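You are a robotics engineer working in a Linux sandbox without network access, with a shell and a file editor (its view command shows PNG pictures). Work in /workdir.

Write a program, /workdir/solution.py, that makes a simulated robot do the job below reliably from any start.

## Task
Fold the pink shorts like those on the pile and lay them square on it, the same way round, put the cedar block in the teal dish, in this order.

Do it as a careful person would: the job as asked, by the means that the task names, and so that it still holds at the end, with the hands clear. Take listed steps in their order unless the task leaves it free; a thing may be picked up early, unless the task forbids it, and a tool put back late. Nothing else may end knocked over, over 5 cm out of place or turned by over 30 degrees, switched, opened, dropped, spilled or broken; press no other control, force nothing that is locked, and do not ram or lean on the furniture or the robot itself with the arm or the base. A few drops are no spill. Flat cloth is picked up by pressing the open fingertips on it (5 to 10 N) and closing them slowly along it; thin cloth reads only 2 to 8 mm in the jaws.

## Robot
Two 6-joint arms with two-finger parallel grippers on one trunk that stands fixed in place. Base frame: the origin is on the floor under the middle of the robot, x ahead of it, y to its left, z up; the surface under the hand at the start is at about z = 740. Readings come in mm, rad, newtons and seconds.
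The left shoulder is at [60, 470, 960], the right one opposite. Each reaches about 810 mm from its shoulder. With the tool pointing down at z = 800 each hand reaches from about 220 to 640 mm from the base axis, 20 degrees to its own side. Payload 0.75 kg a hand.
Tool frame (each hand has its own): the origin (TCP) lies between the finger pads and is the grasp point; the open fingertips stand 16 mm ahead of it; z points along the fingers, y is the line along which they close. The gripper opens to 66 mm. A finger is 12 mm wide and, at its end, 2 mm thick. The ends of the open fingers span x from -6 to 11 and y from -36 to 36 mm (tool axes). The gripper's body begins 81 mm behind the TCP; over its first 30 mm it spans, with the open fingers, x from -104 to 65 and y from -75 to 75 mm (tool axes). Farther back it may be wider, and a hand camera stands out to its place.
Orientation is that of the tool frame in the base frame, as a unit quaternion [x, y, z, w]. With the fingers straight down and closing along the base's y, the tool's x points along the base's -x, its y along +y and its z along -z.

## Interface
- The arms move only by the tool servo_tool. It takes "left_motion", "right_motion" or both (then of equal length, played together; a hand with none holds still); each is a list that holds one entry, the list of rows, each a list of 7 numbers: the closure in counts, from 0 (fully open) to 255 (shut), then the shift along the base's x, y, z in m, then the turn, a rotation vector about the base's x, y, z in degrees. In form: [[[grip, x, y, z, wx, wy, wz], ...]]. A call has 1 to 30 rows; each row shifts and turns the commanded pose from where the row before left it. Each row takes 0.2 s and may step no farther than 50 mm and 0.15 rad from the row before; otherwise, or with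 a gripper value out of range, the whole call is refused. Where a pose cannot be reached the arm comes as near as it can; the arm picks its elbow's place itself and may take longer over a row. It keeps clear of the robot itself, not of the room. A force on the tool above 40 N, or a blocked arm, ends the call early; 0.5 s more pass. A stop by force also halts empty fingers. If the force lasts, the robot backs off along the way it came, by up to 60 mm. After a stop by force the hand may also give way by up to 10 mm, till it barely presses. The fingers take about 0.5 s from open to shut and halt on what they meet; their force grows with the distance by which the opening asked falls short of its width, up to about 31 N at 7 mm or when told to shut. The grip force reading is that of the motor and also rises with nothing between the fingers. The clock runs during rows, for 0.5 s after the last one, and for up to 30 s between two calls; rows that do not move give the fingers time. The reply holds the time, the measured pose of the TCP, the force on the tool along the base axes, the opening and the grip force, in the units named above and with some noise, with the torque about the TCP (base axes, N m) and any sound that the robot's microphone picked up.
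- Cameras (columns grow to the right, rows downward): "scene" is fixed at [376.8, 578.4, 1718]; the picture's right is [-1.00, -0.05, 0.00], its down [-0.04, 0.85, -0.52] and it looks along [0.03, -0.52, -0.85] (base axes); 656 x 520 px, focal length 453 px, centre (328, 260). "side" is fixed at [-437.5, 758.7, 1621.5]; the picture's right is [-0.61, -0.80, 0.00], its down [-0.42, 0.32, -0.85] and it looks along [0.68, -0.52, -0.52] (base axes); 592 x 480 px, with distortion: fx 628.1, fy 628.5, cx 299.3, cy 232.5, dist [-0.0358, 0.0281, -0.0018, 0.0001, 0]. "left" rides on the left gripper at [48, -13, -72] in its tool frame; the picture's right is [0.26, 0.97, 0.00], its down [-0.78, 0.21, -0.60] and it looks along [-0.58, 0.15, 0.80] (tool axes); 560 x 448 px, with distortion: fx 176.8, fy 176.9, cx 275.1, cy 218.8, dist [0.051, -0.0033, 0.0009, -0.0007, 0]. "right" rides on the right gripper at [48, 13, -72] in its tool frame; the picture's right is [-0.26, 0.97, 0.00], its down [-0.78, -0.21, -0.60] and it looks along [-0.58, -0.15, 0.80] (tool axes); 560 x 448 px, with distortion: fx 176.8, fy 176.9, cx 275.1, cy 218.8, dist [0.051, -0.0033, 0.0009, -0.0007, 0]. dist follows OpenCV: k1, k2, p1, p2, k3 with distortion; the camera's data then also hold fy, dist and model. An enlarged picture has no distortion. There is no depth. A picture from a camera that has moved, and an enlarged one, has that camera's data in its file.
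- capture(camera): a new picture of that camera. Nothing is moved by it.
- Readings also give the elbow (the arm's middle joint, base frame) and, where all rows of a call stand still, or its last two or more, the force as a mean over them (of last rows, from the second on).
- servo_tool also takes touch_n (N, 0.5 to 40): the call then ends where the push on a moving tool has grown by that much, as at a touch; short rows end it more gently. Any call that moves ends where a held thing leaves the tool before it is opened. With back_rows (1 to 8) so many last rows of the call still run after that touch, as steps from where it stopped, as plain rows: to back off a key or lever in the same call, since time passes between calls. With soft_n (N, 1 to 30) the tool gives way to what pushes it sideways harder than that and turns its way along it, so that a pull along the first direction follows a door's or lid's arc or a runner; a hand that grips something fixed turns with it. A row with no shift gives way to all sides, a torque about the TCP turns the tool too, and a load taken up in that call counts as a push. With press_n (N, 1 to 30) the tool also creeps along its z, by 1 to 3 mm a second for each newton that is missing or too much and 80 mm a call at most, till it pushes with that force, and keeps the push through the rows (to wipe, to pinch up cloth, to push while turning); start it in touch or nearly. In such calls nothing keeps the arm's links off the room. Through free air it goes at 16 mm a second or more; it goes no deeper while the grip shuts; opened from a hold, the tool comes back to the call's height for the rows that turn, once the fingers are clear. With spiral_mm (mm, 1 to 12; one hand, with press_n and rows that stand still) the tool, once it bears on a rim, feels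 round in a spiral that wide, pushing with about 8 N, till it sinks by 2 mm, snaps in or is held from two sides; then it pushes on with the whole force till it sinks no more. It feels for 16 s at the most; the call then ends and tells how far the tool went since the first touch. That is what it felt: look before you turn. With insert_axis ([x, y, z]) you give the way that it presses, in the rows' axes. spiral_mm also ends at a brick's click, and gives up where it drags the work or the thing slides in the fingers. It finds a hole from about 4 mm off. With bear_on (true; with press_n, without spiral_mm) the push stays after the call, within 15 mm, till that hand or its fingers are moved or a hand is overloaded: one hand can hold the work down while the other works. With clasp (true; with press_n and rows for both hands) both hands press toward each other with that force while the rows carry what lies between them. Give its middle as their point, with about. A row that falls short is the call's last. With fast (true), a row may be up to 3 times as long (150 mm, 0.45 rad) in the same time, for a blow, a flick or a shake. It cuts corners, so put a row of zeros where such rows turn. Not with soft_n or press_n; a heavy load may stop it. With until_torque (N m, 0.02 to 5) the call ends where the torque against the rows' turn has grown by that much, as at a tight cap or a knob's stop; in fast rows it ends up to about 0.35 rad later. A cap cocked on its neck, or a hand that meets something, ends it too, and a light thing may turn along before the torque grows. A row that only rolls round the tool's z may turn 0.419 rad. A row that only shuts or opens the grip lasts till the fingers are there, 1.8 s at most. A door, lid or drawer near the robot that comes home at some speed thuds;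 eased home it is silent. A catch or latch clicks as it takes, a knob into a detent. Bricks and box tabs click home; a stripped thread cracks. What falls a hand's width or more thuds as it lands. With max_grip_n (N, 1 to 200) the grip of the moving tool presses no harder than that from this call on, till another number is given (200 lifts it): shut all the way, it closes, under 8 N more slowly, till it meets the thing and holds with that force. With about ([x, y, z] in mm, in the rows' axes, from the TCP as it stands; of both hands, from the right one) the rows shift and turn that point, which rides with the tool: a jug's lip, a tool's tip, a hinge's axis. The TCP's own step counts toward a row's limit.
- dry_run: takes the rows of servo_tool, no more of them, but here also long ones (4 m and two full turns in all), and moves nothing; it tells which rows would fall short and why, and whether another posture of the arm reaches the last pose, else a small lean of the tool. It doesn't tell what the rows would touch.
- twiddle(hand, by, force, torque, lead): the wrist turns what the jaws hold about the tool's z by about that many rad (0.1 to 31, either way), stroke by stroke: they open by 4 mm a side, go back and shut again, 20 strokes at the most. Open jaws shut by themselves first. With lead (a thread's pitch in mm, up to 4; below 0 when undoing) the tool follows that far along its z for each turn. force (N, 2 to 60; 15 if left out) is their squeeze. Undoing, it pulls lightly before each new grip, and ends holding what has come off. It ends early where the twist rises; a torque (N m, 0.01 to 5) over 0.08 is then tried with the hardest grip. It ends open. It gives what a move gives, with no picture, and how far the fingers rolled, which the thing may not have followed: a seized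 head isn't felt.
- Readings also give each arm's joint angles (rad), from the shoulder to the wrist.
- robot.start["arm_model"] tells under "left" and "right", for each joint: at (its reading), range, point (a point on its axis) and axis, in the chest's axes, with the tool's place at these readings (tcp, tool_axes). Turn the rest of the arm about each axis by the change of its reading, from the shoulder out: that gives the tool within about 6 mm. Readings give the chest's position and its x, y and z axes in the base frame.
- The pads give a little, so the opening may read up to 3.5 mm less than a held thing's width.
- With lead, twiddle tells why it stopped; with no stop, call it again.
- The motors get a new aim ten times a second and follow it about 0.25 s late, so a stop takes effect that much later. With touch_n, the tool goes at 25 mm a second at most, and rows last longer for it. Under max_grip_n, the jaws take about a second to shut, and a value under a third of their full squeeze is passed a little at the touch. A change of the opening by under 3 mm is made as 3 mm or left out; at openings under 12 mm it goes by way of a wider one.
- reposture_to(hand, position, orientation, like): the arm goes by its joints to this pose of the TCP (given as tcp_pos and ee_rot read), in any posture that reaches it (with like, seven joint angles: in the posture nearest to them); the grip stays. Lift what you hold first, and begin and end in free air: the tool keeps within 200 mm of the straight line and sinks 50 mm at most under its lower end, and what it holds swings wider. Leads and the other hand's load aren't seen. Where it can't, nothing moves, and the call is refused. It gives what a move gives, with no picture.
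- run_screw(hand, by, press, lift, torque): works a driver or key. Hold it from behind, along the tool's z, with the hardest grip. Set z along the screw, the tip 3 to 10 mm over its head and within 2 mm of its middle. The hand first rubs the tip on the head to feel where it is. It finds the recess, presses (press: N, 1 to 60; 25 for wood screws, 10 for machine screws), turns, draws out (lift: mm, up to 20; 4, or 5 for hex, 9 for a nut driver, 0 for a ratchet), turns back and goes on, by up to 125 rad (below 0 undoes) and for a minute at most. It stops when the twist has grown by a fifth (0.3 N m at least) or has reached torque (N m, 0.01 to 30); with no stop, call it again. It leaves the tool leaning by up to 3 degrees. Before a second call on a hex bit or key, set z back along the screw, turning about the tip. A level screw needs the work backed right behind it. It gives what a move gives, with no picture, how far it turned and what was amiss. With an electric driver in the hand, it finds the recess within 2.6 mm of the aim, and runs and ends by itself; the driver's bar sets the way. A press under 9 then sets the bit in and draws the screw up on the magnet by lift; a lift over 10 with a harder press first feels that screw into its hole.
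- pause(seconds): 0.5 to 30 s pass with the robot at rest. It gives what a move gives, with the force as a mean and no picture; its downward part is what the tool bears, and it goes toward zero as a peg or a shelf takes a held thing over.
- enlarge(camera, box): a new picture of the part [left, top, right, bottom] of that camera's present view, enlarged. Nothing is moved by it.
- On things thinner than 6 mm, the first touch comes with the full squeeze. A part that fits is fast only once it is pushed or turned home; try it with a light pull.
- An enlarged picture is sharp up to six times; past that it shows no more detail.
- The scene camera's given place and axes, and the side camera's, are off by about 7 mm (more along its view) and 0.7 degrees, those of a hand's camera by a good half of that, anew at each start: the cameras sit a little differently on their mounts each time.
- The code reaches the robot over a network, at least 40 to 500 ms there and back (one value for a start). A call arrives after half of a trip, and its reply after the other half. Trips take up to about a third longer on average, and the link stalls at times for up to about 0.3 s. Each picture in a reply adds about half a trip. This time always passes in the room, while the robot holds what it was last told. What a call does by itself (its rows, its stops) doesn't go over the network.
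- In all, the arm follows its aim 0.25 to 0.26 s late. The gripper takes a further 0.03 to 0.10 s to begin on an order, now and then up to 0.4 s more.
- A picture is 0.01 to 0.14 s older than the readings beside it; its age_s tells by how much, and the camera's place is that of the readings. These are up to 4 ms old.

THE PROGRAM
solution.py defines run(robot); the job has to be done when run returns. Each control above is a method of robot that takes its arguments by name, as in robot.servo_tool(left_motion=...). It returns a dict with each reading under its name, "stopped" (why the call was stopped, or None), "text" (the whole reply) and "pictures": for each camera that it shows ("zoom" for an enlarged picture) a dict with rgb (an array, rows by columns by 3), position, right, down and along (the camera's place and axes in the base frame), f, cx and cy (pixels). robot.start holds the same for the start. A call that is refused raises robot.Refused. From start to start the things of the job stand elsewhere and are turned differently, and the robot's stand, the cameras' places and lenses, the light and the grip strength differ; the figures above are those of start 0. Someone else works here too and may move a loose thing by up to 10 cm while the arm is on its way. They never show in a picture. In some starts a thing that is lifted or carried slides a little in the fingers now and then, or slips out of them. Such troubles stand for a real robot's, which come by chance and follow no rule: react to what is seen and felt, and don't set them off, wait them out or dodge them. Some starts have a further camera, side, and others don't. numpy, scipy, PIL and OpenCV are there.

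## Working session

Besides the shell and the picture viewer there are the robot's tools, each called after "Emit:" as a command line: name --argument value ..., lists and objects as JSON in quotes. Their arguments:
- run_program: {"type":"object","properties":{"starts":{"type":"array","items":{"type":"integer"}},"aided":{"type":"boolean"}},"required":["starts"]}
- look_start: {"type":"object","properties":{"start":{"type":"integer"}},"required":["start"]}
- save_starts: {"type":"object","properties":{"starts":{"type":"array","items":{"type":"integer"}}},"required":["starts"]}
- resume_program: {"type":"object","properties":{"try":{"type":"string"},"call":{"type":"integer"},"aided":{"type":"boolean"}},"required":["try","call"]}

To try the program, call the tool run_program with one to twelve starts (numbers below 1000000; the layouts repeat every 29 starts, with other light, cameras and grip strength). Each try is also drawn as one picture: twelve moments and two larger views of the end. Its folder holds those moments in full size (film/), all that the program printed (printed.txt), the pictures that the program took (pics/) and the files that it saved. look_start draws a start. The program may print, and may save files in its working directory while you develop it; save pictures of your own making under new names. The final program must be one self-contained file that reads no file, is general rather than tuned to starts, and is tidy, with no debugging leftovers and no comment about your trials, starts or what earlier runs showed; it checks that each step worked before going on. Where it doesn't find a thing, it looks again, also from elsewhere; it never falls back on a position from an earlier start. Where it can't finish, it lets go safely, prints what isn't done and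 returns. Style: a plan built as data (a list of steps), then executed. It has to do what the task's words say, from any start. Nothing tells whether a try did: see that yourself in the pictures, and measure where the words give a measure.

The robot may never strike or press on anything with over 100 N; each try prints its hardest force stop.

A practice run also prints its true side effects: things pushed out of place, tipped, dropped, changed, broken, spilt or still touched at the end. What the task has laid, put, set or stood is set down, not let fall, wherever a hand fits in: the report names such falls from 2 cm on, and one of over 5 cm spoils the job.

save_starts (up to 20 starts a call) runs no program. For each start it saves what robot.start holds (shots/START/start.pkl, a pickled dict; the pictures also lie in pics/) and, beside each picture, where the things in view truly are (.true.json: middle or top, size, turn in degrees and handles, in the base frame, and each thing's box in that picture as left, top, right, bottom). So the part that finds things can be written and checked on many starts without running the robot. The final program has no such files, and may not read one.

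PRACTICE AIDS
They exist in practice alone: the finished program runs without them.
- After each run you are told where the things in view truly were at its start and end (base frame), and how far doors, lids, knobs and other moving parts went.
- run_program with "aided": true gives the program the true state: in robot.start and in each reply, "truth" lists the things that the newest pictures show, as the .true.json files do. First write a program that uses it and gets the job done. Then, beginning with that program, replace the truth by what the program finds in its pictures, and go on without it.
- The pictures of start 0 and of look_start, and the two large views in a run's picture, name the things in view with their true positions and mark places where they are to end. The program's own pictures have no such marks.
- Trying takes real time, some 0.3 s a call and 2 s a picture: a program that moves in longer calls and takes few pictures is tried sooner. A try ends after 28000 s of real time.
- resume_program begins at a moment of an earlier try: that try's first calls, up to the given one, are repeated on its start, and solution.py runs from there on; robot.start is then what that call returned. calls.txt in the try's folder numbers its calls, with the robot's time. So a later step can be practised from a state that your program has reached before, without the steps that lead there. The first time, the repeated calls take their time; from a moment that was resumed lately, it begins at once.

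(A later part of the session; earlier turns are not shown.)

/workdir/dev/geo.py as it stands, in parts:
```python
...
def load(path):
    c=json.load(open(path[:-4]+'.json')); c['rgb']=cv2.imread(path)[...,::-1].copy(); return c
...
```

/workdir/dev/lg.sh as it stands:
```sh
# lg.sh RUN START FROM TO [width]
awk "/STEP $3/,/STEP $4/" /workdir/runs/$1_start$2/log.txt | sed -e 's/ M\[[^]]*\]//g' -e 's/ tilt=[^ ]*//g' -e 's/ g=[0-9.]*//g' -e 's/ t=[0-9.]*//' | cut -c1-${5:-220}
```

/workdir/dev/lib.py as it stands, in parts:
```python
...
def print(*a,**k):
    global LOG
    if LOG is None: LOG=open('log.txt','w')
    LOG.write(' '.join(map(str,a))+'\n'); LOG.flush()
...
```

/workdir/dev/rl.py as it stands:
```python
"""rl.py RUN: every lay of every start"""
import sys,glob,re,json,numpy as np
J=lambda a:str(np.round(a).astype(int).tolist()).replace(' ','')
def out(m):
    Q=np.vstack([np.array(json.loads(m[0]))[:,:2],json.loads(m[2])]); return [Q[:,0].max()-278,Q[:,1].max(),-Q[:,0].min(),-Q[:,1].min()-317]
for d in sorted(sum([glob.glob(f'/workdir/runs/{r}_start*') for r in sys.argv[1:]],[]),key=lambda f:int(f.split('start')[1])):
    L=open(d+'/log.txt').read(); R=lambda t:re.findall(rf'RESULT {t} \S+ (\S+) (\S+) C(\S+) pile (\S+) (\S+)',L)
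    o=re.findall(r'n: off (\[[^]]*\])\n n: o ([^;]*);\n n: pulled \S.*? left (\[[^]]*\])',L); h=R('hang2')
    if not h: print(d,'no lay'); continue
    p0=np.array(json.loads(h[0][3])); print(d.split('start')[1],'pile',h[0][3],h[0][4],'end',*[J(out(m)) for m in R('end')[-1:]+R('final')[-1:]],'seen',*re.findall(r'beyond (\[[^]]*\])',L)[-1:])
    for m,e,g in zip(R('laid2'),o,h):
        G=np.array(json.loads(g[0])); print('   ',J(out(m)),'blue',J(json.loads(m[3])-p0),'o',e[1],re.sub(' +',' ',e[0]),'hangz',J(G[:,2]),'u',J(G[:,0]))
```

```bash
cd /workdir && bash dev/lg.sh 042 269 deliver_block END 330 | tail -42; echo; grep -n '!!' runs/042_start266/log.txt | cut -c1-420
```

```text
STEP deliver_block W=1245
151 travel:458 l[340,418,1024] e[0,-2,4] F[-2,0,0] w=65.8 a[0.9,0.3,-0.6] 
152 travel:458 r[471,-401,1025] e[1,-1,5] F[-11,-2,-4] w=65.8 a[-1.4,0.4,0.3] 
 FIND BLOCK [615.2,-478.1,46.8] err[1.2,-1.1,1.8] 0.63 1.0 r[-0.2,-0.1,-0.0,0.1,-0.4,0.5]off[2,0,5]
156 take_block:1089 r[472,-400,1025] e[2,0,5] F[-9,-2,-2] w=65.8 a[-1.4,0.0,0.3] 
157 hover:1078 r[603,-486,852] e[-2,3,2] F[-15,0,0] w=65.8 a[0.3,0.1,-0.4] 
 FIND BLOCK [616.8,-477.3,45.0] err[2.8,-0.3,-0.0] 0.64 1.0 r[0.0,0.1,0.0,-1.3,0.3,-0.1]off[1,-3,8]
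161 take_block:1100 r[620,-473,789] e[3,3,9] F[3,0,4] w=65.8 a[-0.0,-0.8,-0.3] 
162 take_block:1102 r[619,-474,753] e[3,5,10] F[3,0,4] w=65.8 a[0.1,-1.2,-0.1] 
163 take_block:1105 r[619,-474,753] e[3,5,9] F[1,1,5] w=35.2 a[0.1,-1.2,-0.2] 
164 deliver_block:1143 r[611,-473,782] e[-5,6,-11] F[4,0,-7] w=35.0 a[0.4,0.9,0.3] 
165 deliver_block:1148 r[554,-293,792] e[-3,5,-6] F[15,6,-5] w=35.0 a[-1.1,0.5,0.4] 
166 set_block:1117 r[409,3,789] e[-1,2,1] F[-12,-13,1] w=35.0 a[0.0,-0.4,0.1] 
167 set_block:1123 r[412,5,758] e[2,4,8] F[3,3,3] w=35.0 a[0.4,-0.9,0.1] 
168 set_block:1125 r[412,4,758] e[1,4,7] F[2,4,3] w=53.9 a[0.8,-0.8,0.3] 
169 set_block:1127 r[407,-8,837] e[-3,2,-12] F[0,0,-6] w=53.9 a[-0.8,1.0,0.5] 
170 travel:458 r[341,-416,1025] e[1,4,5] F[2,0,-5] w=66.0 a[-1.3,0.5,0.6] 
171 travel:458 l[349,-9,961] e[2,-1,1] F[-10,16,-5] w=65.8 a[1.8,-0.0,-0.6] 
 FIND BLOCK [408.0,1.9,-90.8] err[0.0,-1.1,0.2] 0.78 1.0 l[-0.1,0.2,-0.0,-1.0,-0.7,-0.1]off[0,-5,4]
175 take_block:1089 l[350,-10,961] e[2,-2,1] F[-9,14,-3] w=65.8 a[1.6,-0.0,-0.6] 
176 hover:1078 l[409,8,849] e[1,0,-1] F[-9,10,1] w=65.8 a[0.4,-0.4,-0.6] 
 FIND BLOCK [408.3,3.4,-90.9] err[0.3,0.4,0.1] 0.76 1.0 l[-0.1,0.2,-0.0,-2.3,-1.1,0.5]off[-1,-4,5]
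180 take_block:1100 l[410,2,783] e[2,-1,3] F[2,-1,4] w=65.8 a[0.1,-0.4,-0.3] 
181 take_block:1102 l[408,4,749] e[2,1,3] F[0,0,4] w=65.8 a[0.1,-0.4,-0.4] 
182 take_block:1105 l[408,4,749] e[1,1,2] F[0,1,6] w=35.0 a[0.1,-0.4,-0.3] 
183 deliver_block:1143 l[404,9,776] e[-3,5,-20] F[2,-2,-6] w=35.0 a[1.9,0.9,-0.3] 
184 hover:1078 l[546,345,792] e[-3,3,-8] F[-4,1,-3] w=35.0 a[1.3,1.0,-0.4] 
 FIND DISH [552.0,338.9,-11.2] err[-3.0,-2.1,1.8] 0.46 0.7 l[-0.0,0.1,0.1,-0.6,-0.4,-0.8]off[0,-2,3]
188 set_block:1117 l[550,342,788] e[-2,4,1] F[-12,3,3] w=35.0 a[1.1,0.6,-0.5] 
189 set_block:1123 l[553,337,755] e[-1,1,4] F[-2,1,5] w=35.0 a[1.0,0.0,-0.5] 
190 set_block:1125 l[553,336,754] e[-1,0,3] F[-1,1,4] w=53.9 a[0.8,-0.3,-0.4] 
191 set_block:1127 l[546,337,836] e[-6,1,-14] F[2,-1,-7] w=53.9 a[1.4,1.6,-0.3] 
192 travel:458 r[344,-416,1029] e[4,4,9] F[7,2,3] w=66.0 a[-1.7,-0.1,0.3] 
193 travel:458 l[485,335,952] e[0,-2,-7] F[9,-4,-2] w=53.9 a[1.6,1.3,-0.7] 
 FIND BLOCK [553.8,335.4,-15.8] err[1.8,-0.6,1.2] 0.69 0.97 l[0.2,0.0,0.0,-0.3,0.9,0.6]off[1,-2,3]
 SNAP final 197 [[368,-590,774],[407,-645,773],[477,-537,773],[480,-522,794]] [476,-340,777] 810.0
 RESULT final HR,HL,WL,WR,S [[166,-256,2],[208,-309,1],[272,-198,1],[274,-182,22],[261,-1,5]] 38.0 C[[262,1],[25,-14],[10,-281],[208,-309]] pile [346,-491] -3.0
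198 clear_hands:1168 l[484,335,954] e[-1,-2,-6] F[11,-3,-2] w=53.9 a[1.6,1.3,-0.7] r[344,-416,1029] e[4,4,9] F[6,2,2] w=66.0 a[-1.7,-0.1,0.3] 
199 travel:458 l[343,416,1022] e[3,-4,2] F[8,-1,2] w=66.0 a[1.0,0.3,-0.3] r[344,-416,1029] e[4,4,9] F[5,2,2] w=66.0 a[-1.7,-0.1,0.3] 

59:65 push:830 t=75.6 r[288,-479,743] e[-14,-41,0] F[-6,2,1] w=0.0 g=0.1 M[-0.05,-0.18,-0.11] a[0.8,4.1,-1.8] tilt=4.0 !! stopped in row 4 (right hand): the force on the tool passed its limit at 40 N (t
66:73 push:830 t=88.3 r[277,-467,744] e[-3,-32,1] F[-7,1,3] w=0.0 g=0.1 M[-0.1,-0.26,-0.16] a[-0.7,1.2,-2.5] tilt=6.9 !! stopped in row 3 (right hand): the force on the tool passed its limit at 40 N (t
73:81 push:830 t=100.8 r[276,-469,744] e[-5,-41,-2] F[-3,1,2] w=0.0 g=0.0 M[0.17,0.19,-0.11] a[-0.2,2.0,-1.5] tilt=7.4 !! stopped in row 3 (right hand): the force on the tool passed its limit at 40 N (t
127:137 let_go:1018 t=172.3 l[192,-152,826] e[-6,4,31] F[-5,13,5] w=66.1 g=0.0 M[0.2,0.12,-0.25] a[0.3,1.1,-0.1] tilt=-23.0 r[200,-301,824] e[3,-6,29] F[-5,-4,3] w=66.1 g=0.1 M[-0.15,0.22,0.1] a[-0.9,-0.3,0.6] tilt=21.8 !! right hand out of reach, approached as far as the arm can: row 3 (row 3: the arm would meet the robot's body; short by 3.0 mm and 0.0 rad)
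128:138 let_go:1018 t=173.1 l[192,-154,825] e[-6,1,30] F[-4,13,8] w=66.1 g=0.0 M[0.22,0.29,-0.3] a[-0.2,1.4,-0.1] tilt=-23.4 r[201,-301,824] e[3,-6,29] F[-4,-3,4] w=66.1 g=0.0 M[-0.24,0.25,0.11] a[-0.9,-0.5,0.6] tilt=21.6 !! left hand out of reach, approached as far as the arm can: row 1 (row 1: the arm would meet the robot's body; short by 10.0 mm and 0.0 rad) | right hand out of reach, approached as far as the arm 
```

```bash
cd /workdir && python3 dev/rl.py 042; python3 dev/mv.py half 4 400 042 halved
```

```text
262 pile [392,-200] 10.0 end [-13,-1,-4,-11] [-13,0,-4,-11] seen [-11.   2.   8.  -9.]
    [-13,-2,-27,-11] blue [-1,0] o -0 6 0.9 [ 3 -1 -4 4 3 -12 -10 -11] hangz [79,59,24,24,14] u [257,273,306,343,337]
266 pile [354,-224] 2.0 end [2,9,-10,-7] [2,7,-10,-5] seen [ 4.  9. -1. -6.]
    [1,8,-26,-8] blue [-1,0] o -0 2 2.8 [ -2 -8 -4 -12 3 -17 -9 -1] hangz [69,66,-6,18,2] u [274,288,312,360,311]
269 pile [381,-210] 9.0 end [-2,6,-13,-16] [-4,1,-10,-8] seen [ -6.   6.   2. -15.]
    [-3,4,-22,-16] blue [-2,0] o -0 2 0.7 [ 1 -8 -4 -11 4 -11 -7 -4] hangz [82,63,17,39,19] u [265,274,324,377,355]
270 pile [383,-205] 7.0 end [-6,-13,-20,-20] [-6,-13,-21,-19] seen [ -9.  -6.  -9. -15.]
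    [-6,-14,-24,-20] blue [-20,-1] o -1 -1 2.7 [ 3 -7 -4 -15 -13 -21 -10 -13] hangz [42,7,12,28,26] u [235,252,296,353,323]
```

View /workdir/dev/v.png

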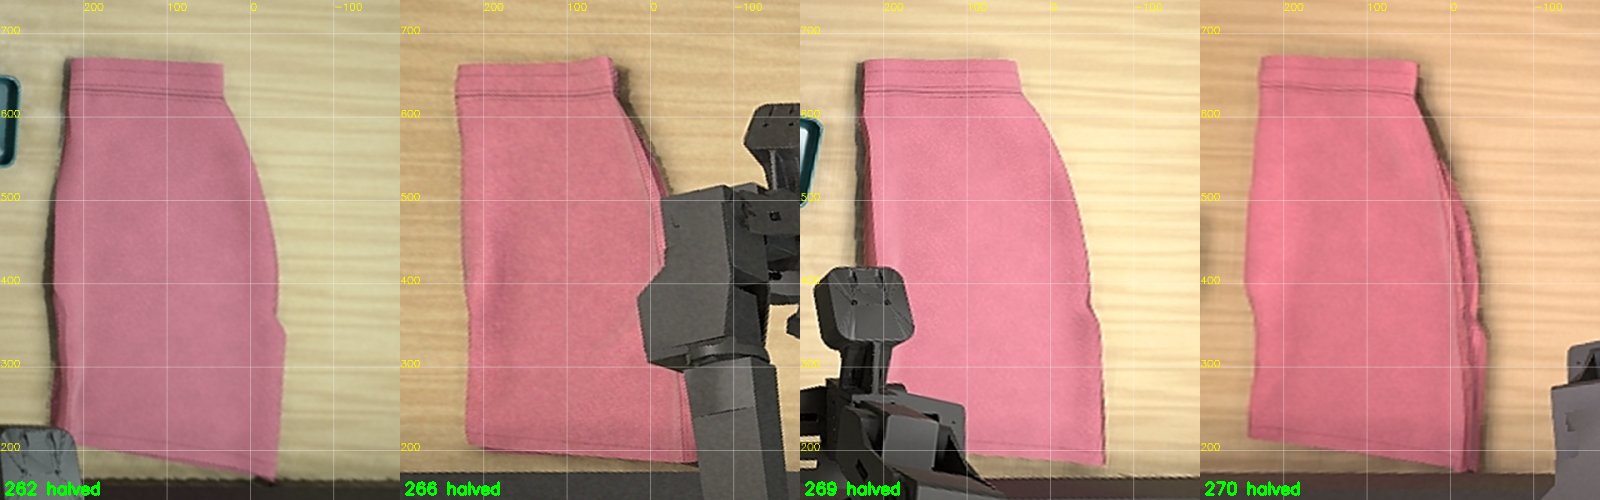

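```bash
cd /workdir && python3 - <<'P'
import cv2,glob,json,numpy as np
from scipy.spatial.transform import Rotation as R
d='runs/041_start269/pics/'
for f in sorted(glob.glob(d+'*_left.json'))[-6:]:
    j=json.load(open(f)); print(f[-14:],np.round(j['position']),np.round(j['along'],2),np.round(j['right'],2))
for f in sorted(glob.glob('runs/042_start269/pics/*_left.json'))[-4:]:
    j=json.load(open(f)); print(f[-14:],np.round(j['position']),np.round(j['along'],2),np.round(j['right'],2))
fs=sorted(glob.glob(d+'*_scene.png'))[-4:]+sorted(glob.glob('runs/042_start269/pics/*_scene.png'))[-4:-2]
print(fs)
ims=[cv2.resize(cv2.imread(f),(533,422)) for f in fs]
cv2.imwrite('dev/v.png',np.vstack([np.hstack(ims[:3]),np.hstack(ims[3:])]))
P
sed -n 140,204p runs/041_start269/calls.txt | tr '\n' ';'; echo; bash dev/lg.sh 042 266 fetch_pile see_cross_line 300
```

```text
/032_left.json [442. 130. 937.] [ 0.95  0.11 -0.3 ] [-0.14  0.99 -0.09]
/184_left.json [ 288.  -11. 1048.] [ 0.63  0.06 -0.77] [-0.21  0.97 -0.09]
/189_left.json [392.  60. 939.] [ 0.1  -0.6  -0.79] [ 0.98  0.19 -0.02]
/200_left.json [ 295.   -2. 1033.] [ 0.6   0.12 -0.79] [-0.21  0.98 -0.02]
/205_left.json [383.  28. 907.] [ 0.08 -0.86 -0.5 ] [ 0.98  0.16 -0.11]
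/213_left.json [446. 359. 858.] [ 0.84 -0.1  -0.54] [ 0.08  0.99 -0.07]
/190_left.json [ 295.  -13. 1048.] [ 0.62  0.08 -0.78] [-0.2   0.98 -0.05]
/195_left.json [396.  65. 934.] [ 0.12 -0.64 -0.76] [ 0.98  0.18 -0.  ]
/203_left.json [495. 347. 880.] [ 0.61 -0.01 -0.79] [0.07 1.   0.04]
/212_left.json [ 438.  323. 1044.] [ 0.56  0.17 -0.81] [-0.19  0.98  0.07]
['runs/041_start269/pics/190_scene.png', 'runs/041_start269/pics/201_scene.png', 'runs/041_start269/pics/206_scene.png', 'runs/041_start269/pics/214_scene.png', 'runs/042_start269/pics/196_scene.png', 'runs/042_start269/pics/204_scene.png']
140 228.0 s capture;141 230.3 s servo_tool;142 232.2 s servo_tool;143 232.5 s capture;144 233.1 s capture;145 233.9 s capture;146 236.4 s servo_tool;147 238.6 s servo_tool;148 238.9 s capture;149 239.6 s capture;150 240.3 s capture;151 243.2 s servo_tool;152 244.7 s servo_tool;153 246.6 s servo_tool;154 247.8 s servo_tool;155 249.5 s servo_tool;156 252.2 s servo_tool;157 253.8 s servo_tool;158 255.1 s servo_tool;159 256.6 s servo_tool;160 260.4 s servo_tool;161 263.2 s servo_tool;162 263.5 s capture;163 264.2 s capture;164 264.9 s capture;165 267.5 s servo_tool;166 270.8 s servo_tool;167 271.1 s capture;168 271.7 s capture;169 272.5 s capture;170 275.5 s servo_tool;171 276.9 s servo_tool;172 279.4 s servo_tool;173 280.9 s servo_tool;174 282.1 s servo_tool;175 283.2 s servo_tool;176 286.5 s servo_tool;177 286.8 s capture;178 287.4 s capture;179 288.2 s capture;180 290.9 s servo_tool;181 294.2 s servo_tool;182 294.5 s capture;183 295.2 s capture;184 295.9 s capture;185 298.7 s servo_tool;186 300.2 s servo_tool;187 302.1 s servo_tool;188 303.3 s servo_tool;189 306.1 s servo_tool;190 306.4 s capture;191 307.1 s capture;192 307.9 s capture;193 310.7 s servo_tool;194 311.7 s servo_tool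;195 312.8 s servo_tool;196 314.1 s servo_tool;197 315.1 s servo_tool;198 316.4 s servo_tool;199 317.5 s servo_tool;200 318.6 s servo_tool;201 321.3 s reposture_to;202 323.6 s servo_tool;203 324.7 s servo_tool;204 325.8 s servo_tool;
STEP fetch_pile W=329
 SNAP halved 57 [[190,-49,760],[196,-61,741],[665,46,741],[669,35,770]] [666,229,750] 776.0
58 see_pile:804 r[348,-457,1080] e[-2,3,0] F[-8,-1,-6] w=65.8 a[0.0,-0.1,0.1] 
 FIND PILE [303.5,-418.0,1.0] err[-6.5,-1.0,-0.0] 0.83 0.72 r[-0.6,0.3,0.1,-1.6,-1.8,-0.4]off[0,0,-6]
 goal [358.0,-229.3,4.0]
 n: shove [ 303.5 -418.     1. ] way [ 54.5 188.7   3. ] u -46;
62 push:825 r[264,-597,749] e[3,0,6] F[3,-2,5] w=0.0 a[0.9,0.1,-0.1] 
63 push:830 r[262,-586,746] e[2,0,4] F[4,-3,2] w=0.0 a[1.0,0.3,-0.1] 
64 push:830 r[281,-504,743] e[0,-3,2] F[6,-8,-3] w=0.0 a[0.9,0.8,-0.4] 
65 push:830 r[288,-479,743] e[-14,-41,0] F[-6,2,1] w=0.0 a[0.8,4.1,-1.8] !! stopped in row 4 (right hand): the force on the tool passed its limit at 40 N (t
66 push:832 r[292,-518,885] e[1,1,-8] F[0,0,-8] w=0.0 a[0.3,1.0,0.4] 
67 see_pile:804 r[349,-231,1077] e[1,-1,-3] F[-7,-7,-7] w=65.8 a[-1.2,1.2,0.4] 
 FIND PILE [324.4,-319.0,2.8] err[-7.6,-1.0,0.8] 0.86 0.77 r[-0.3,-0.2,-0.1,-0.0,-1.1,0.7]off[1,1,-5]
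 n: shove [ 324.4 -319.     2.8] way [33.6 89.7  1.2] u -64;
71 push:825 r[275,-501,749] e[6,-4,6] F[3,-2,4] w=0.0 a[-0.6,-0.7,0.0] 
72 push:830 r[274,-491,744] e[5,-4,3] F[4,-2,4] w=0.0 a[-0.4,-1.0,0.3] 
73 push:830 r[277,-467,744] e[-3,-32,1] F[-7,1,3] w=0.0 a[-0.7,1.2,-2.5] !! stopped in row 3 (right hand): the force on the tool passed its limit at 40 N (t
74 push:832 r[278,-506,887] e[-2,1,-6] F[0,0,-7] w=0.0 a[0.6,0.4,0.5] 
75 see_pile:804 r[350,-230,1074] e[2,-1,-6] F[-9,-7,-6] w=65.8 a[-1.3,0.9,0.5] 
 FIND PILE [327.5,-308.8,3.0] err[-7.5,-1.8,0.0] 0.86 0.75 r[-0.3,-0.2,-0.0,-0.1,-0.9,0.6]off[0,1,-5]
 n: shove [ 327.5 -308.8    3. ] way [30.4 79.5  1. ] u -65;
79 push:825 r[278,-490,744] e[6,-3,1] F[4,-1,4] w=0.0 a[-0.1,-0.6,0.5] 
80 push:830 r[275,-481,743] e[4,-4,-1] F[6,-5,0] w=0.0 a[-0.1,-0.4,0.3] 
81 push:830 r[276,-469,744] e[-5,-41,-2] F[-3,1,2] w=0.0 a[-0.2,2.0,-1.5] !! stopped in row 3 (right hand): the force on the tool passed its limit at 40 N (t
82 push:832 r[280,-509,888] e[1,0,-6] F[0,0,-8] w=0.0 a[0.5,0.3,0.2] 
83 see_pile:804 r[350,-234,1072] e[2,-4,-8] F[-8,-8,-6] w=66.1 a[-1.4,1.0,0.4] 
 FIND PILE [327.5,-308.7,3.0] err[-7.5,-1.7,0.0] 0.86 0.76 r[-0.3,-0.2,-0.1,-0.1,-1.0,0.6]off[0,1,-5]
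 n: shove [ 327.5 -308.7    3. ] way [30.5 79.4  1. ] u -65;
87 push:825 r[276,-495,746] e[4,-8,3] F[3,-1,5] w=0.0 a[-0.5,-0.7,-0.1] 
88 push:830 r[276,-482,745] e[4,-5,3] F[6,-1,1] w=0.0 a[-0.3,-0.7,0.2] 
89 push:830 r[283,-434,743] e[2,-6,0] F[7,-3,-6] w=0.0 a[-0.0,0.2,-0.1] 
90 push:830 r[291,-408,743] e[-1,-6,-1] F[0,-3,-1] w=0.0 a[-0.2,0.5,-0.1] 
91 push:830 r[300,-383,744] e[-3,-7,-2] F[-7,-4,2] w=0.0 a[-0.2,0.3,-0.2] 
92 push:832 r[307,-419,889] e[1,-3,-7] F[0,2,-7] w=0.0 a[0.2,0.5,0.2] 
93 see_pile:804 r[351,-234,1076] e[4,-4,-4] F[-10,-8,-7] w=65.8 a[-1.3,1.1,0.4] 
 FIND PILE [346.2,-225.4,2.5] err[-7.8,-1.4,0.5] 0.9 0.81 r[-0.1,-0.2,0.0,-0.6,-0.8,1.1]off[0,1,-5]
STEP see_cross_line W=413
```

View /workdir/dev/v.png

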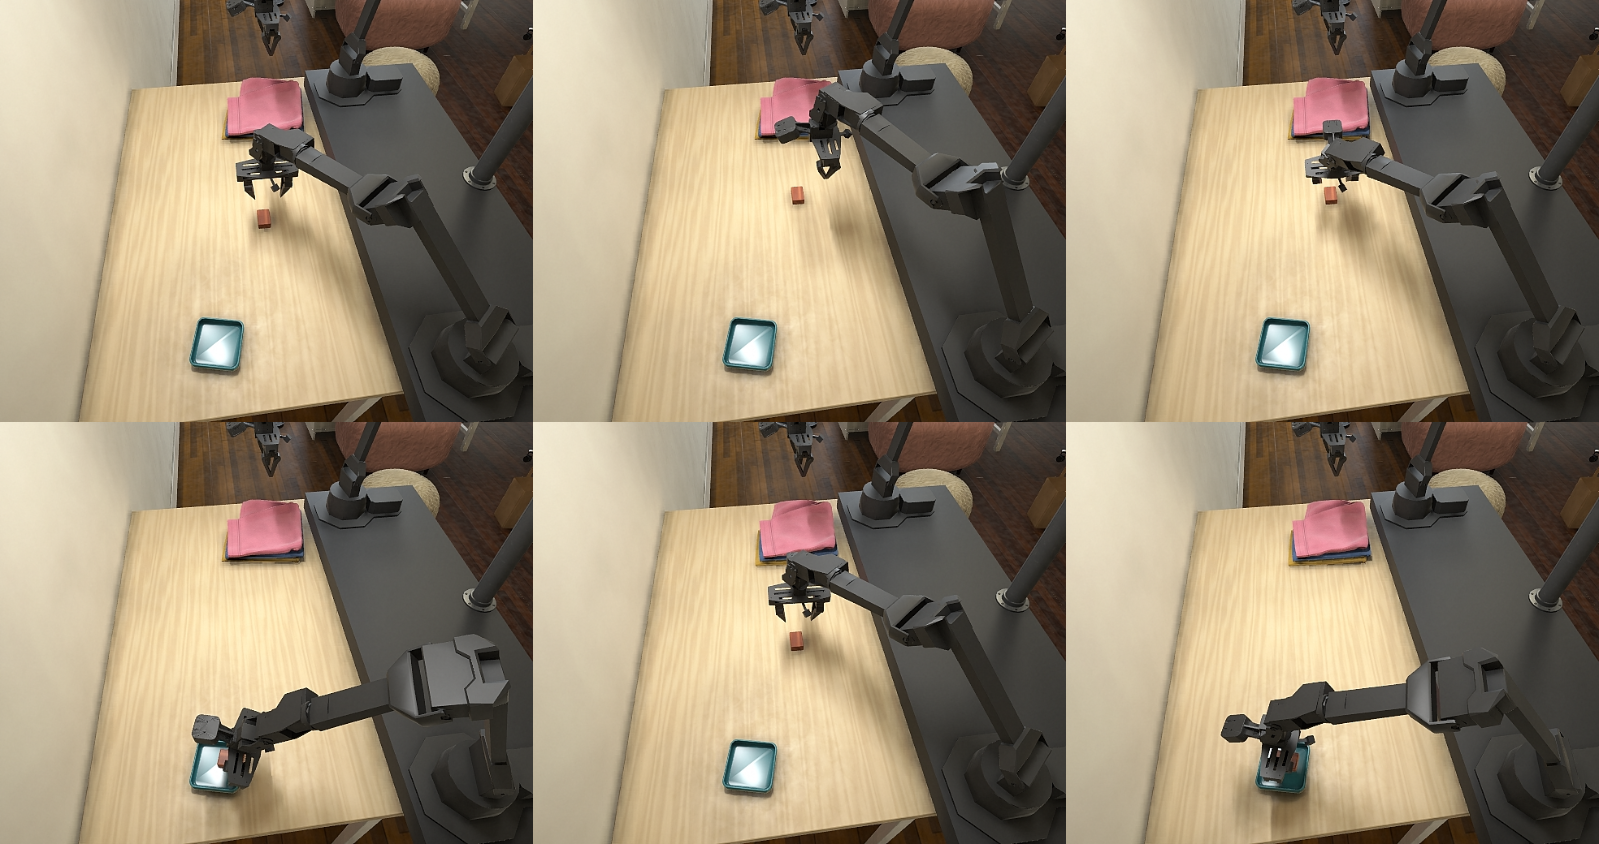

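```bash
cd /workdir && grep -n '!!' runs/042_start266/log.txt | head -3 | cut -c150-700; grep -c 'push:.*stopped' runs/0[34]*/log.txt | grep -v ':0'; grep -h 'push:.*stopped' runs/0[34]*/log.txt | cut -c1-150;  python3 - <<'P'
import cv2,glob,numpy as np
fs=sorted(glob.glob('/workdir/runs/042_start266/film/*.png')); print(fs)
ims=[cv2.imread(f) for f in fs[3:5]]
rs=sorted(glob.glob('/workdir/runs/042_start266/pics/*_right.png')); print([r[-13:] for r in rs])
ims=[cv2.resize(i,(800,634),interpolation=cv2.INTER_CUBIC) for i in ims]
cv2.imwrite('/workdir/dev/v.png',np.hstack(ims))
P
```

```text
d): the force on the tool passed its limit at 40 N (t
): the force on the tool passed its limit at 40 N (t
d): the force on the tool passed its limit at 40 N (t
runs/032_start107/log.txt:1
runs/032_start96/log.txt:1
runs/038_start9/log.txt:1
runs/042_start266/log.txt:3
152 push:723 t=175.8 r[359,-659,738] e[-9,-27,-11] F[-3,2,-1] w=0.0 g=20.9 M[-0.3,-0.2,0.06] a[-0.5,0.1,-3.3] tilt=0.3 !! stopped in row 2 (right hand
74 push:723 t=98.6 r[320,-394,748] e[-2,-34,11] F[2,1,7] w=0.2 g=0.7 M[0.24,0.37,0.02] a[0.8,0.9,-0.4] tilt=0.8 !! stopped in row 3 (right hand): the 
75 push:736 t=86.5 r[311,-367,749] e[2,-10,11] F[4,0,5] w=0.6 g=1.1 M[0.03,0.49,0.2] a[0.8,0.8,-1.4] tilt=0.8 !! stopped in row 3 (right hand): the fo
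65 push:830 t=75.6 r[288,-479,743] e[-14,-41,0] F[-6,2,1] w=0.0 g=0.1 M[-0.05,-0.18,-0.11] a[0.8,4.1,-1.8] tilt=4.0 !! stopped in row 4 (right hand): 
73 push:830 t=88.3 r[277,-467,744] e[-3,-32,1] F[-7,1,3] w=0.0 g=0.1 M[-0.1,-0.26,-0.16] a[-0.7,1.2,-2.5] tilt=6.9 !! stopped in row 3 (right hand): t
81 push:830 t=100.8 r[276,-469,744] e[-5,-41,-2] F[-3,1,2] w=0.0 g=0.0 M[0.17,0.19,-0.11] a[-0.2,2.0,-1.5] tilt=7.4 !! stopped in row 3 (right hand): 
['/workdir/runs/042_start266/film/00_0s.png', '/workdir/runs/042_start266/film/01_23s.png', '/workdir/runs/042_start266/film/02_47s.png', '/workdir/runs/042_start266/film/03_72s.png', '/workdir/runs/042_start266/film/04_99s.png', '/workdir/runs/042_start266/film/05_126s.png', '/workdir/runs/042_start266/film/06_156s.png', '/workdir/runs/042_start266/film/07_178s.png', '/workdir/runs/042_start266/film/08_204s.png', '/workdir/runs/042_start266/film/09_218s.png', '/workdir/runs/042_start266/film/10_256s.png', '/workdir/runs/042_start266/film/11_269s.png']
['000_right.png', '003_right.png', '020_right.png', '033_right.png', '041_right.png', '044_right.png', '046_right.png', '050_right.png', '066_right.png', '077_right.png', '087_right.png', '097_right.png', '109_right.png', '121_right.png', '129_right.png', '132_right.png', '136_right.png', '160_right.png', '161_right.png', '172_right.png', '183_right.png', '188_right.png', '193_right.png']
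```

View /workdir/dev/v.png

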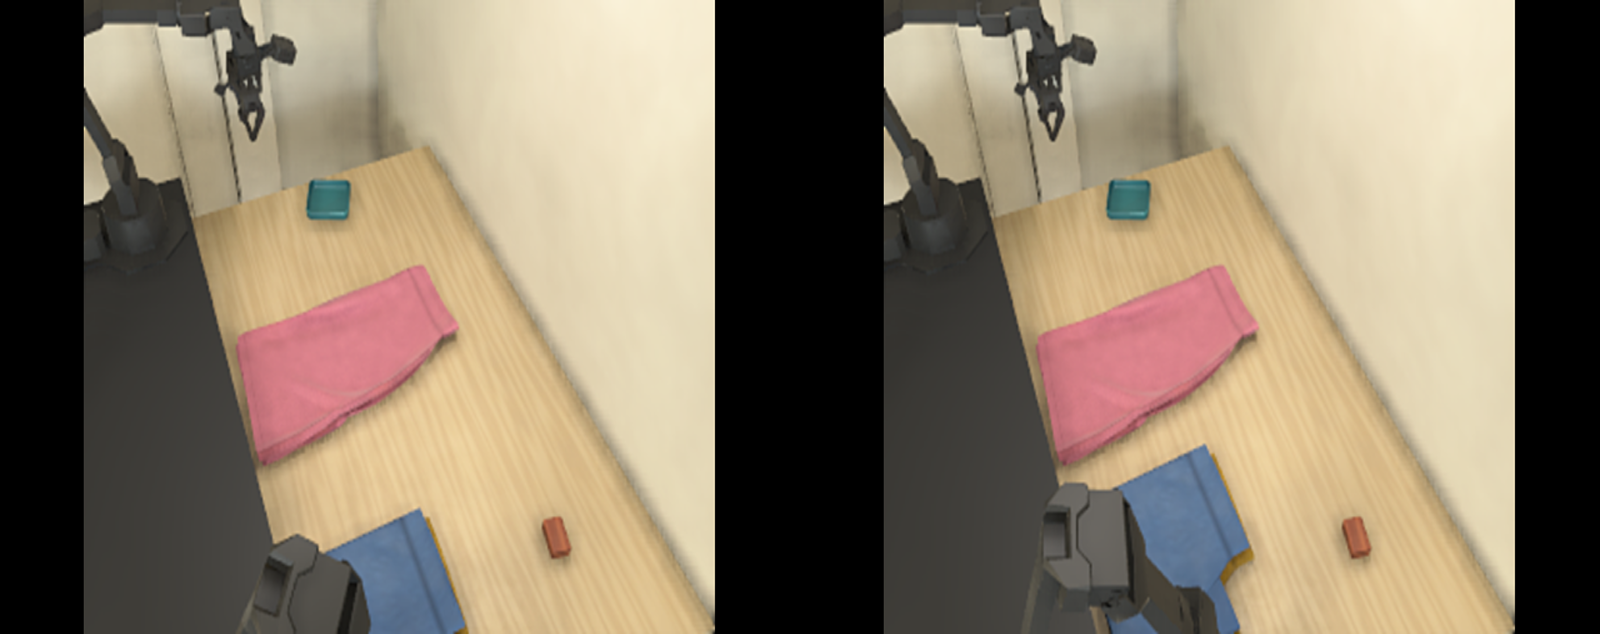

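```bash
cd /workdir && grep CAL runs/042_start270/log.txt; bash dev/lg.sh 042 270 see_cross_line return_pile 250; cat dev/rl.py
```

```text
 CAL [669.1,-5.2,0.1] [1,5] left[-2.6,2.7,1.5,-2.3,5.8,-1.9] right[-0.7,3.6,1.7,-0.1,-5.5,6.4] scene[-0.0,0.5,-0.1,1.0,-1.5,-0.4] side[-0.1,0.2,0.0,1.1,1.5,-2.1] [[1.2,0.0,-0.1,-3.4,0.1,-0.4],[-0.6,1.3,-2.7,1.7,4.0,-2.0]]
STEP see_cross_line W=415
82 travel:458 l[341,418,1025] e[1,-2,5] F[-2,1,0] w=63.4 a[-0.4,-0.1,-0.1] r[340,-418,1024] e[0,2,4] F[8,1,4] w=66.0 a[0.8,0.6,-0.4] 
83 travel:458 l[215,597,919] e[0,-3,9] F[1,0,5] w=63.4 a[-0.6,-0.4,0.2] r[215,-674,918] e[0,5,7] F[-2,2,2] w=66.0 a[1.7,-0.2,-0.2] 
 FIND HALVED [684.9,234.8,-4.9,-18.2,-17.2,-28.5,-0.8]  0.9 0.9
86 travel:458 l[337,419,1024] e[-3,-1,4] F[-8,1,-5] w=63.4 a[-0.5,0.5,-0.1] r[338,-417,1023] e[-2,2,3] F[-8,-1,-5] w=66.0 a[1.2,0.1,0.0] 
STEP take_across W=426
87 press:482 l[414,173,763] e[-6,4,3] F[-8,5,5] w=63.4 a[0.2,1.6,-0.1] r[393,15,754] e[-4,-5,-1] F[-12,-15,3] w=66.0 a[-0.6,1.9,-0.2] 
88 press:486 l[422,167,748] e[-3,2,9] F[-8,6,13] w=65.1 a[-0.6,0.8,-0.2] r[399,23,745] e[-1,0,11] F[-6,-9,13] w=65.7 a[0.6,0.9,-0.2] 
 SNAP pressed 90 [[181,-29,763],[175,-36,741],[586,106,742],[662,33,751]] [665,213,742] 771.0
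91 pinch:501 l[424,166,748] e[-1,1,9] F[-6,4,10] w=34.5 a[-0.6,0.9,-0.0] r[404,23,744] e[4,-1,11] F[-10,-13,11] w=36.4 a[1.0,0.7,-0.4] 
92 pinch:502 l[420,168,772] e[-5,3,-7] F[8,-5,-9] w=36.9 a[0.1,1.8,-0.1] r[395,13,752] e[-5,-10,-22] F[1,1,-6] w=35.9 a[-1.9,2.8,-0.2] 
93 pinch:503 l[420,169,772] e[-5,4,-7] F[8,-4,-8] w=65.9 a[0.4,1.8,-0.2] r[396,14,754] e[-4,-9,-19] F[-2,-2,-6] w=65.9 a[-1.8,2.7,-0.2] 
94 pinch:504 l[422,167,748] e[-3,2,9] F[-8,6,12] w=65.8 a[-0.3,0.8,-0.1] r[401,22,745] e[2,-1,11] F[-10,-14,13] w=65.7 a[0.4,1.1,-0.5] 
95 pinch:505 l[423,162,749] e[-2,-3,10] F[-4,3,10] w=7.7 a[-0.7,1.0,-0.1] r[403,25,745] e[3,2,11] F[-6,-8,10] w=4.9 a[1.1,0.6,-0.3] 
 SNAP shut 97 [[207,-4,768],[180,-23,741],[576,108,742],[633,32,752]] [645,213,746] 782.0
98 take_across:917 l[415,162,777] e[-4,1,-8] F[10,-6,-10] w=7.5 a[0.1,1.7,-0.0] r[394,23,768] e[-3,-4,-17] F[14,20,-5] w=4.9 a[-0.6,2.2,-0.2] 
 SNAP test2 100 [[203,-13,765],[180,-23,741],[565,109,742],[623,35,752]] [633,215,746] 809.0
STEP raise_across W=642
101 raise_across:933 l[419,161,1033] e[0,0,-13] F[2,-1,-8] w=7.5 a[1.0,3.0,-0.3] r[397,28,1022] e[-1,1,-24] F[0,0,-7] w=4.7 a[-1.9,3.0,0.4] 
STEP lay_on_pile W=668
102 lay_on_pile:986 l[519,-106,1007] e[-1,1,-10] F[-11,18,-3] w=7.5 a[1.1,1.8,-0.2] r[548,-239,1016] e[-2,1,-1] F[-3,0,2] w=4.5 a[-0.1,2.0,0.3] 
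 SNAP hang2 104 [[487,-263,814],[508,-298,779],[542,-215,784],[598,-203,800]] [547,-33,798] 1031.0
 RESULT hang2 HR,HL,WL,WR,S [[235,-229,42],[252,-266,7],[296,-188,12],[353,-183,28],[323,-8,26]] 259.0 C[[333,-8],[276,-14],[242,-258],[319,-271]] pile [383,-205] 7.0
105 lay_on_pile:988 l[303,-129,798] e[8,4,4] F[2,-4,4] w=7.4 a[-0.1,-0.3,-0.0] r[328,-265,801] e[2,0,7] F[1,0,2] w=4.7 a[0.7,0.8,0.4] 
 n: dragged 15;
 n: off [ 33  42  -4 -12   1 -42  16  27]
 n: o 38 6 6.9;
110 lay_on_pile:999 l[289,-131,794] e[8,3,0] F[4,-8,3] w=7.4 a[0.3,-0.1,-0.0] r[312,-268,796] e[-1,-1,2] F[8,8,-3] w=4.7 a[-0.2,1.8,0.1] 
 n: off [ 19  26  -4 -14   0 -38   6  15]
 n: o 23 4 6.2;
113 lay_on_pile:999 l[280,-132,790] e[12,5,-4] F[7,-15,-1] w=7.5 a[0.6,0.4,0.1] r[298,-269,796] e[0,0,2] F[7,8,-4] w=4.7 a[-0.3,1.7,0.1] 
 n: off [ 10  12  -4 -14  -1 -35  -4   2]
 n: o 11 2 5.6;
116 lay_on_pile:999 l[275,-133,790] e[10,4,-5] F[6,-11,-1] w=7.5 a[0.6,0.4,-0.1] r[285,-270,797] e[1,0,3] F[8,8,-4] w=4.7 a[0.2,1.3,0.2] 
 n: off [  5  -1  -4 -15  -9 -25  -8  -8]
 n: o 3 1 3.4;
119 lay_on_pile:999 l[273,-133,790] e[9,4,-4] F[6,-15,0] w=7.5 a[0.6,0.4,-0.2] r[278,-271,797] e[1,0,3] F[8,9,-4] w=4.7 a[0.2,1.4,0.0] 
 n: off [  3  -7  -4 -15 -13 -21 -10 -13]
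 n: o -1 -1 2.7;
 n: pulled [19. 20.] left [ 5. -5.] aside -1;
 SNAP laid2 122 [[457,-334,760],[488,-329,758],[496,-236,773],[498,-230,797]] [475,-47,777] 821.0
 RESULT laid2 HR,HL,WL,WR,S [[217,-297,-12],[248,-296,-14],[267,-204,1],[270,-199,25],[270,-14,5]] 49.0 C[[272,-15],[52,-17],[24,-265],[248,-296]] pile [363,-206] 7.0
STEP let_go W=917
123 let_go:1015 l[271,-133,790] e[-2,2,-4] F[1,-5,0] w=19.6 a[0.5,0.9,-0.4] r[275,-273,796] e[-2,-2,2] F[3,3,-5] w=19.8 a[-0.1,1.7,0.0] 
124 let_go:1017 l[231,-133,839] e[-3,7,-23] F[1,-4,-7] w=65.7 a[2.1,1.0,-0.2] r[235,-280,841] e[-4,-5,-1] F[-1,-1,-8] w=65.7 a[-0.5,2.1,-0.1] 
125 let_go:1018 l[220,-138,820] e[-1,3,28] F[-4,9,4] w=65.7 a[0.8,0.7,0.1] r[227,-278,811] e[0,-1,18] F[1,1,5] w=65.7 a[-0.0,0.9,-0.3] !! left hand out of reach, approached as far as the arm can: row 4 (row 4: the arm would meet the robot's body; sho
126 let_go:1018 l[220,-138,820] e[-1,3,28] F[-4,8,4] w=65.7 a[0.8,0.7,0.1] r[228,-277,805] e[1,1,12] F[1,2,5] w=65.7 a[0.2,1.0,-0.3] !! left hand out of reach, approached as far as the arm can: row 1 (row 1: the arm would meet the robot's body; short
127 let_go:1019 l[220,-119,904] e[0,0,-16] F[4,-10,-5] w=65.7 a[1.5,1.0,-0.3] r[224,-280,897] e[-3,-3,-2] F[-1,0,-8] w=65.7 a[-0.5,2.3,-0.1] 
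STEP see_packet W=1009
128 travel:458 l[338,415,1023] e[-2,-5,3] F[-6,2,-6] w=65.7 a[-0.2,-0.1,0.0] r[324,-194,1101] e[0,0,1] F[-8,-8,-8] w=65.7 a[0.3,0.0,-0.1] 
 SNAP end 130 [[457,-334,760],[488,-329,758],[495,-237,773],[498,-230,796]] [475,-47,777] 814.0
 RESULT end HR,HL,WL,WR,S [[217,-297,-12],[248,-296,-14],[266,-205,1],[270,-199,24],[270,-14,5]] 42.0 C[[272,-15],[44,-13],[20,-270],[248,-296]] pile [363,-206] 7.0
 n: beyond [ -9.  -6.  -9. -15.];
STEP return_pile W=1022
"""rl.py RUN: every lay of every start"""
import sys,glob,re,json,numpy as np
J=lambda a:str(np.round(a).astype(int).tolist()).replace(' ','')
def out(m):
    Q=np.vstack([np.array(json.loads(m[0]))[:,:2],json.loads(m[2])]); return [Q[:,0].max()-278,Q[:,1].max(),-Q[:,0].min(),-Q[:,1].min()-317]
for d in sorted(sum([glob.glob(f'/workdir/runs/{r}_start*') for r in sys.argv[1:]],[]),key=lambda f:int(f.split('start')[1])):
    L=open(d+'/log.txt').read(); R=lambda t:re.findall(rf'RESULT {t} \S+ (\S+) (\S+) C(\S+) pile (\S+) (\S+)',L)
    o=re.findall(r'n: off (\[[^]]*\])\n n: o ([^;]*);\n n: pulled \S.*? left (\[[^]]*\])',L); h=R('hang2')
    if not h: print(d,'no lay'); continue
    p0=np.array(json.loads(h[0][3])); print(d.split('start')[1],'pile',h[0][3],h[0][4],'end',*[J(out(m)) for m in R('end')[-1:]+R('final')[-1:]],'seen',*re.findall(r'beyond (\[[^]]*\])',L)[-1:])
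    for m,e,g in zip(R('laid2'),o,h):
        G=np.array(json.loads(g[0])); print('   ',J(out(m)),'blue',J(json.loads(m[3])-p0),'o',e[1],re.sub(' +',' ',e[0]),'hangz',J(G[:,2]),'u',J(G[:,0]))
```

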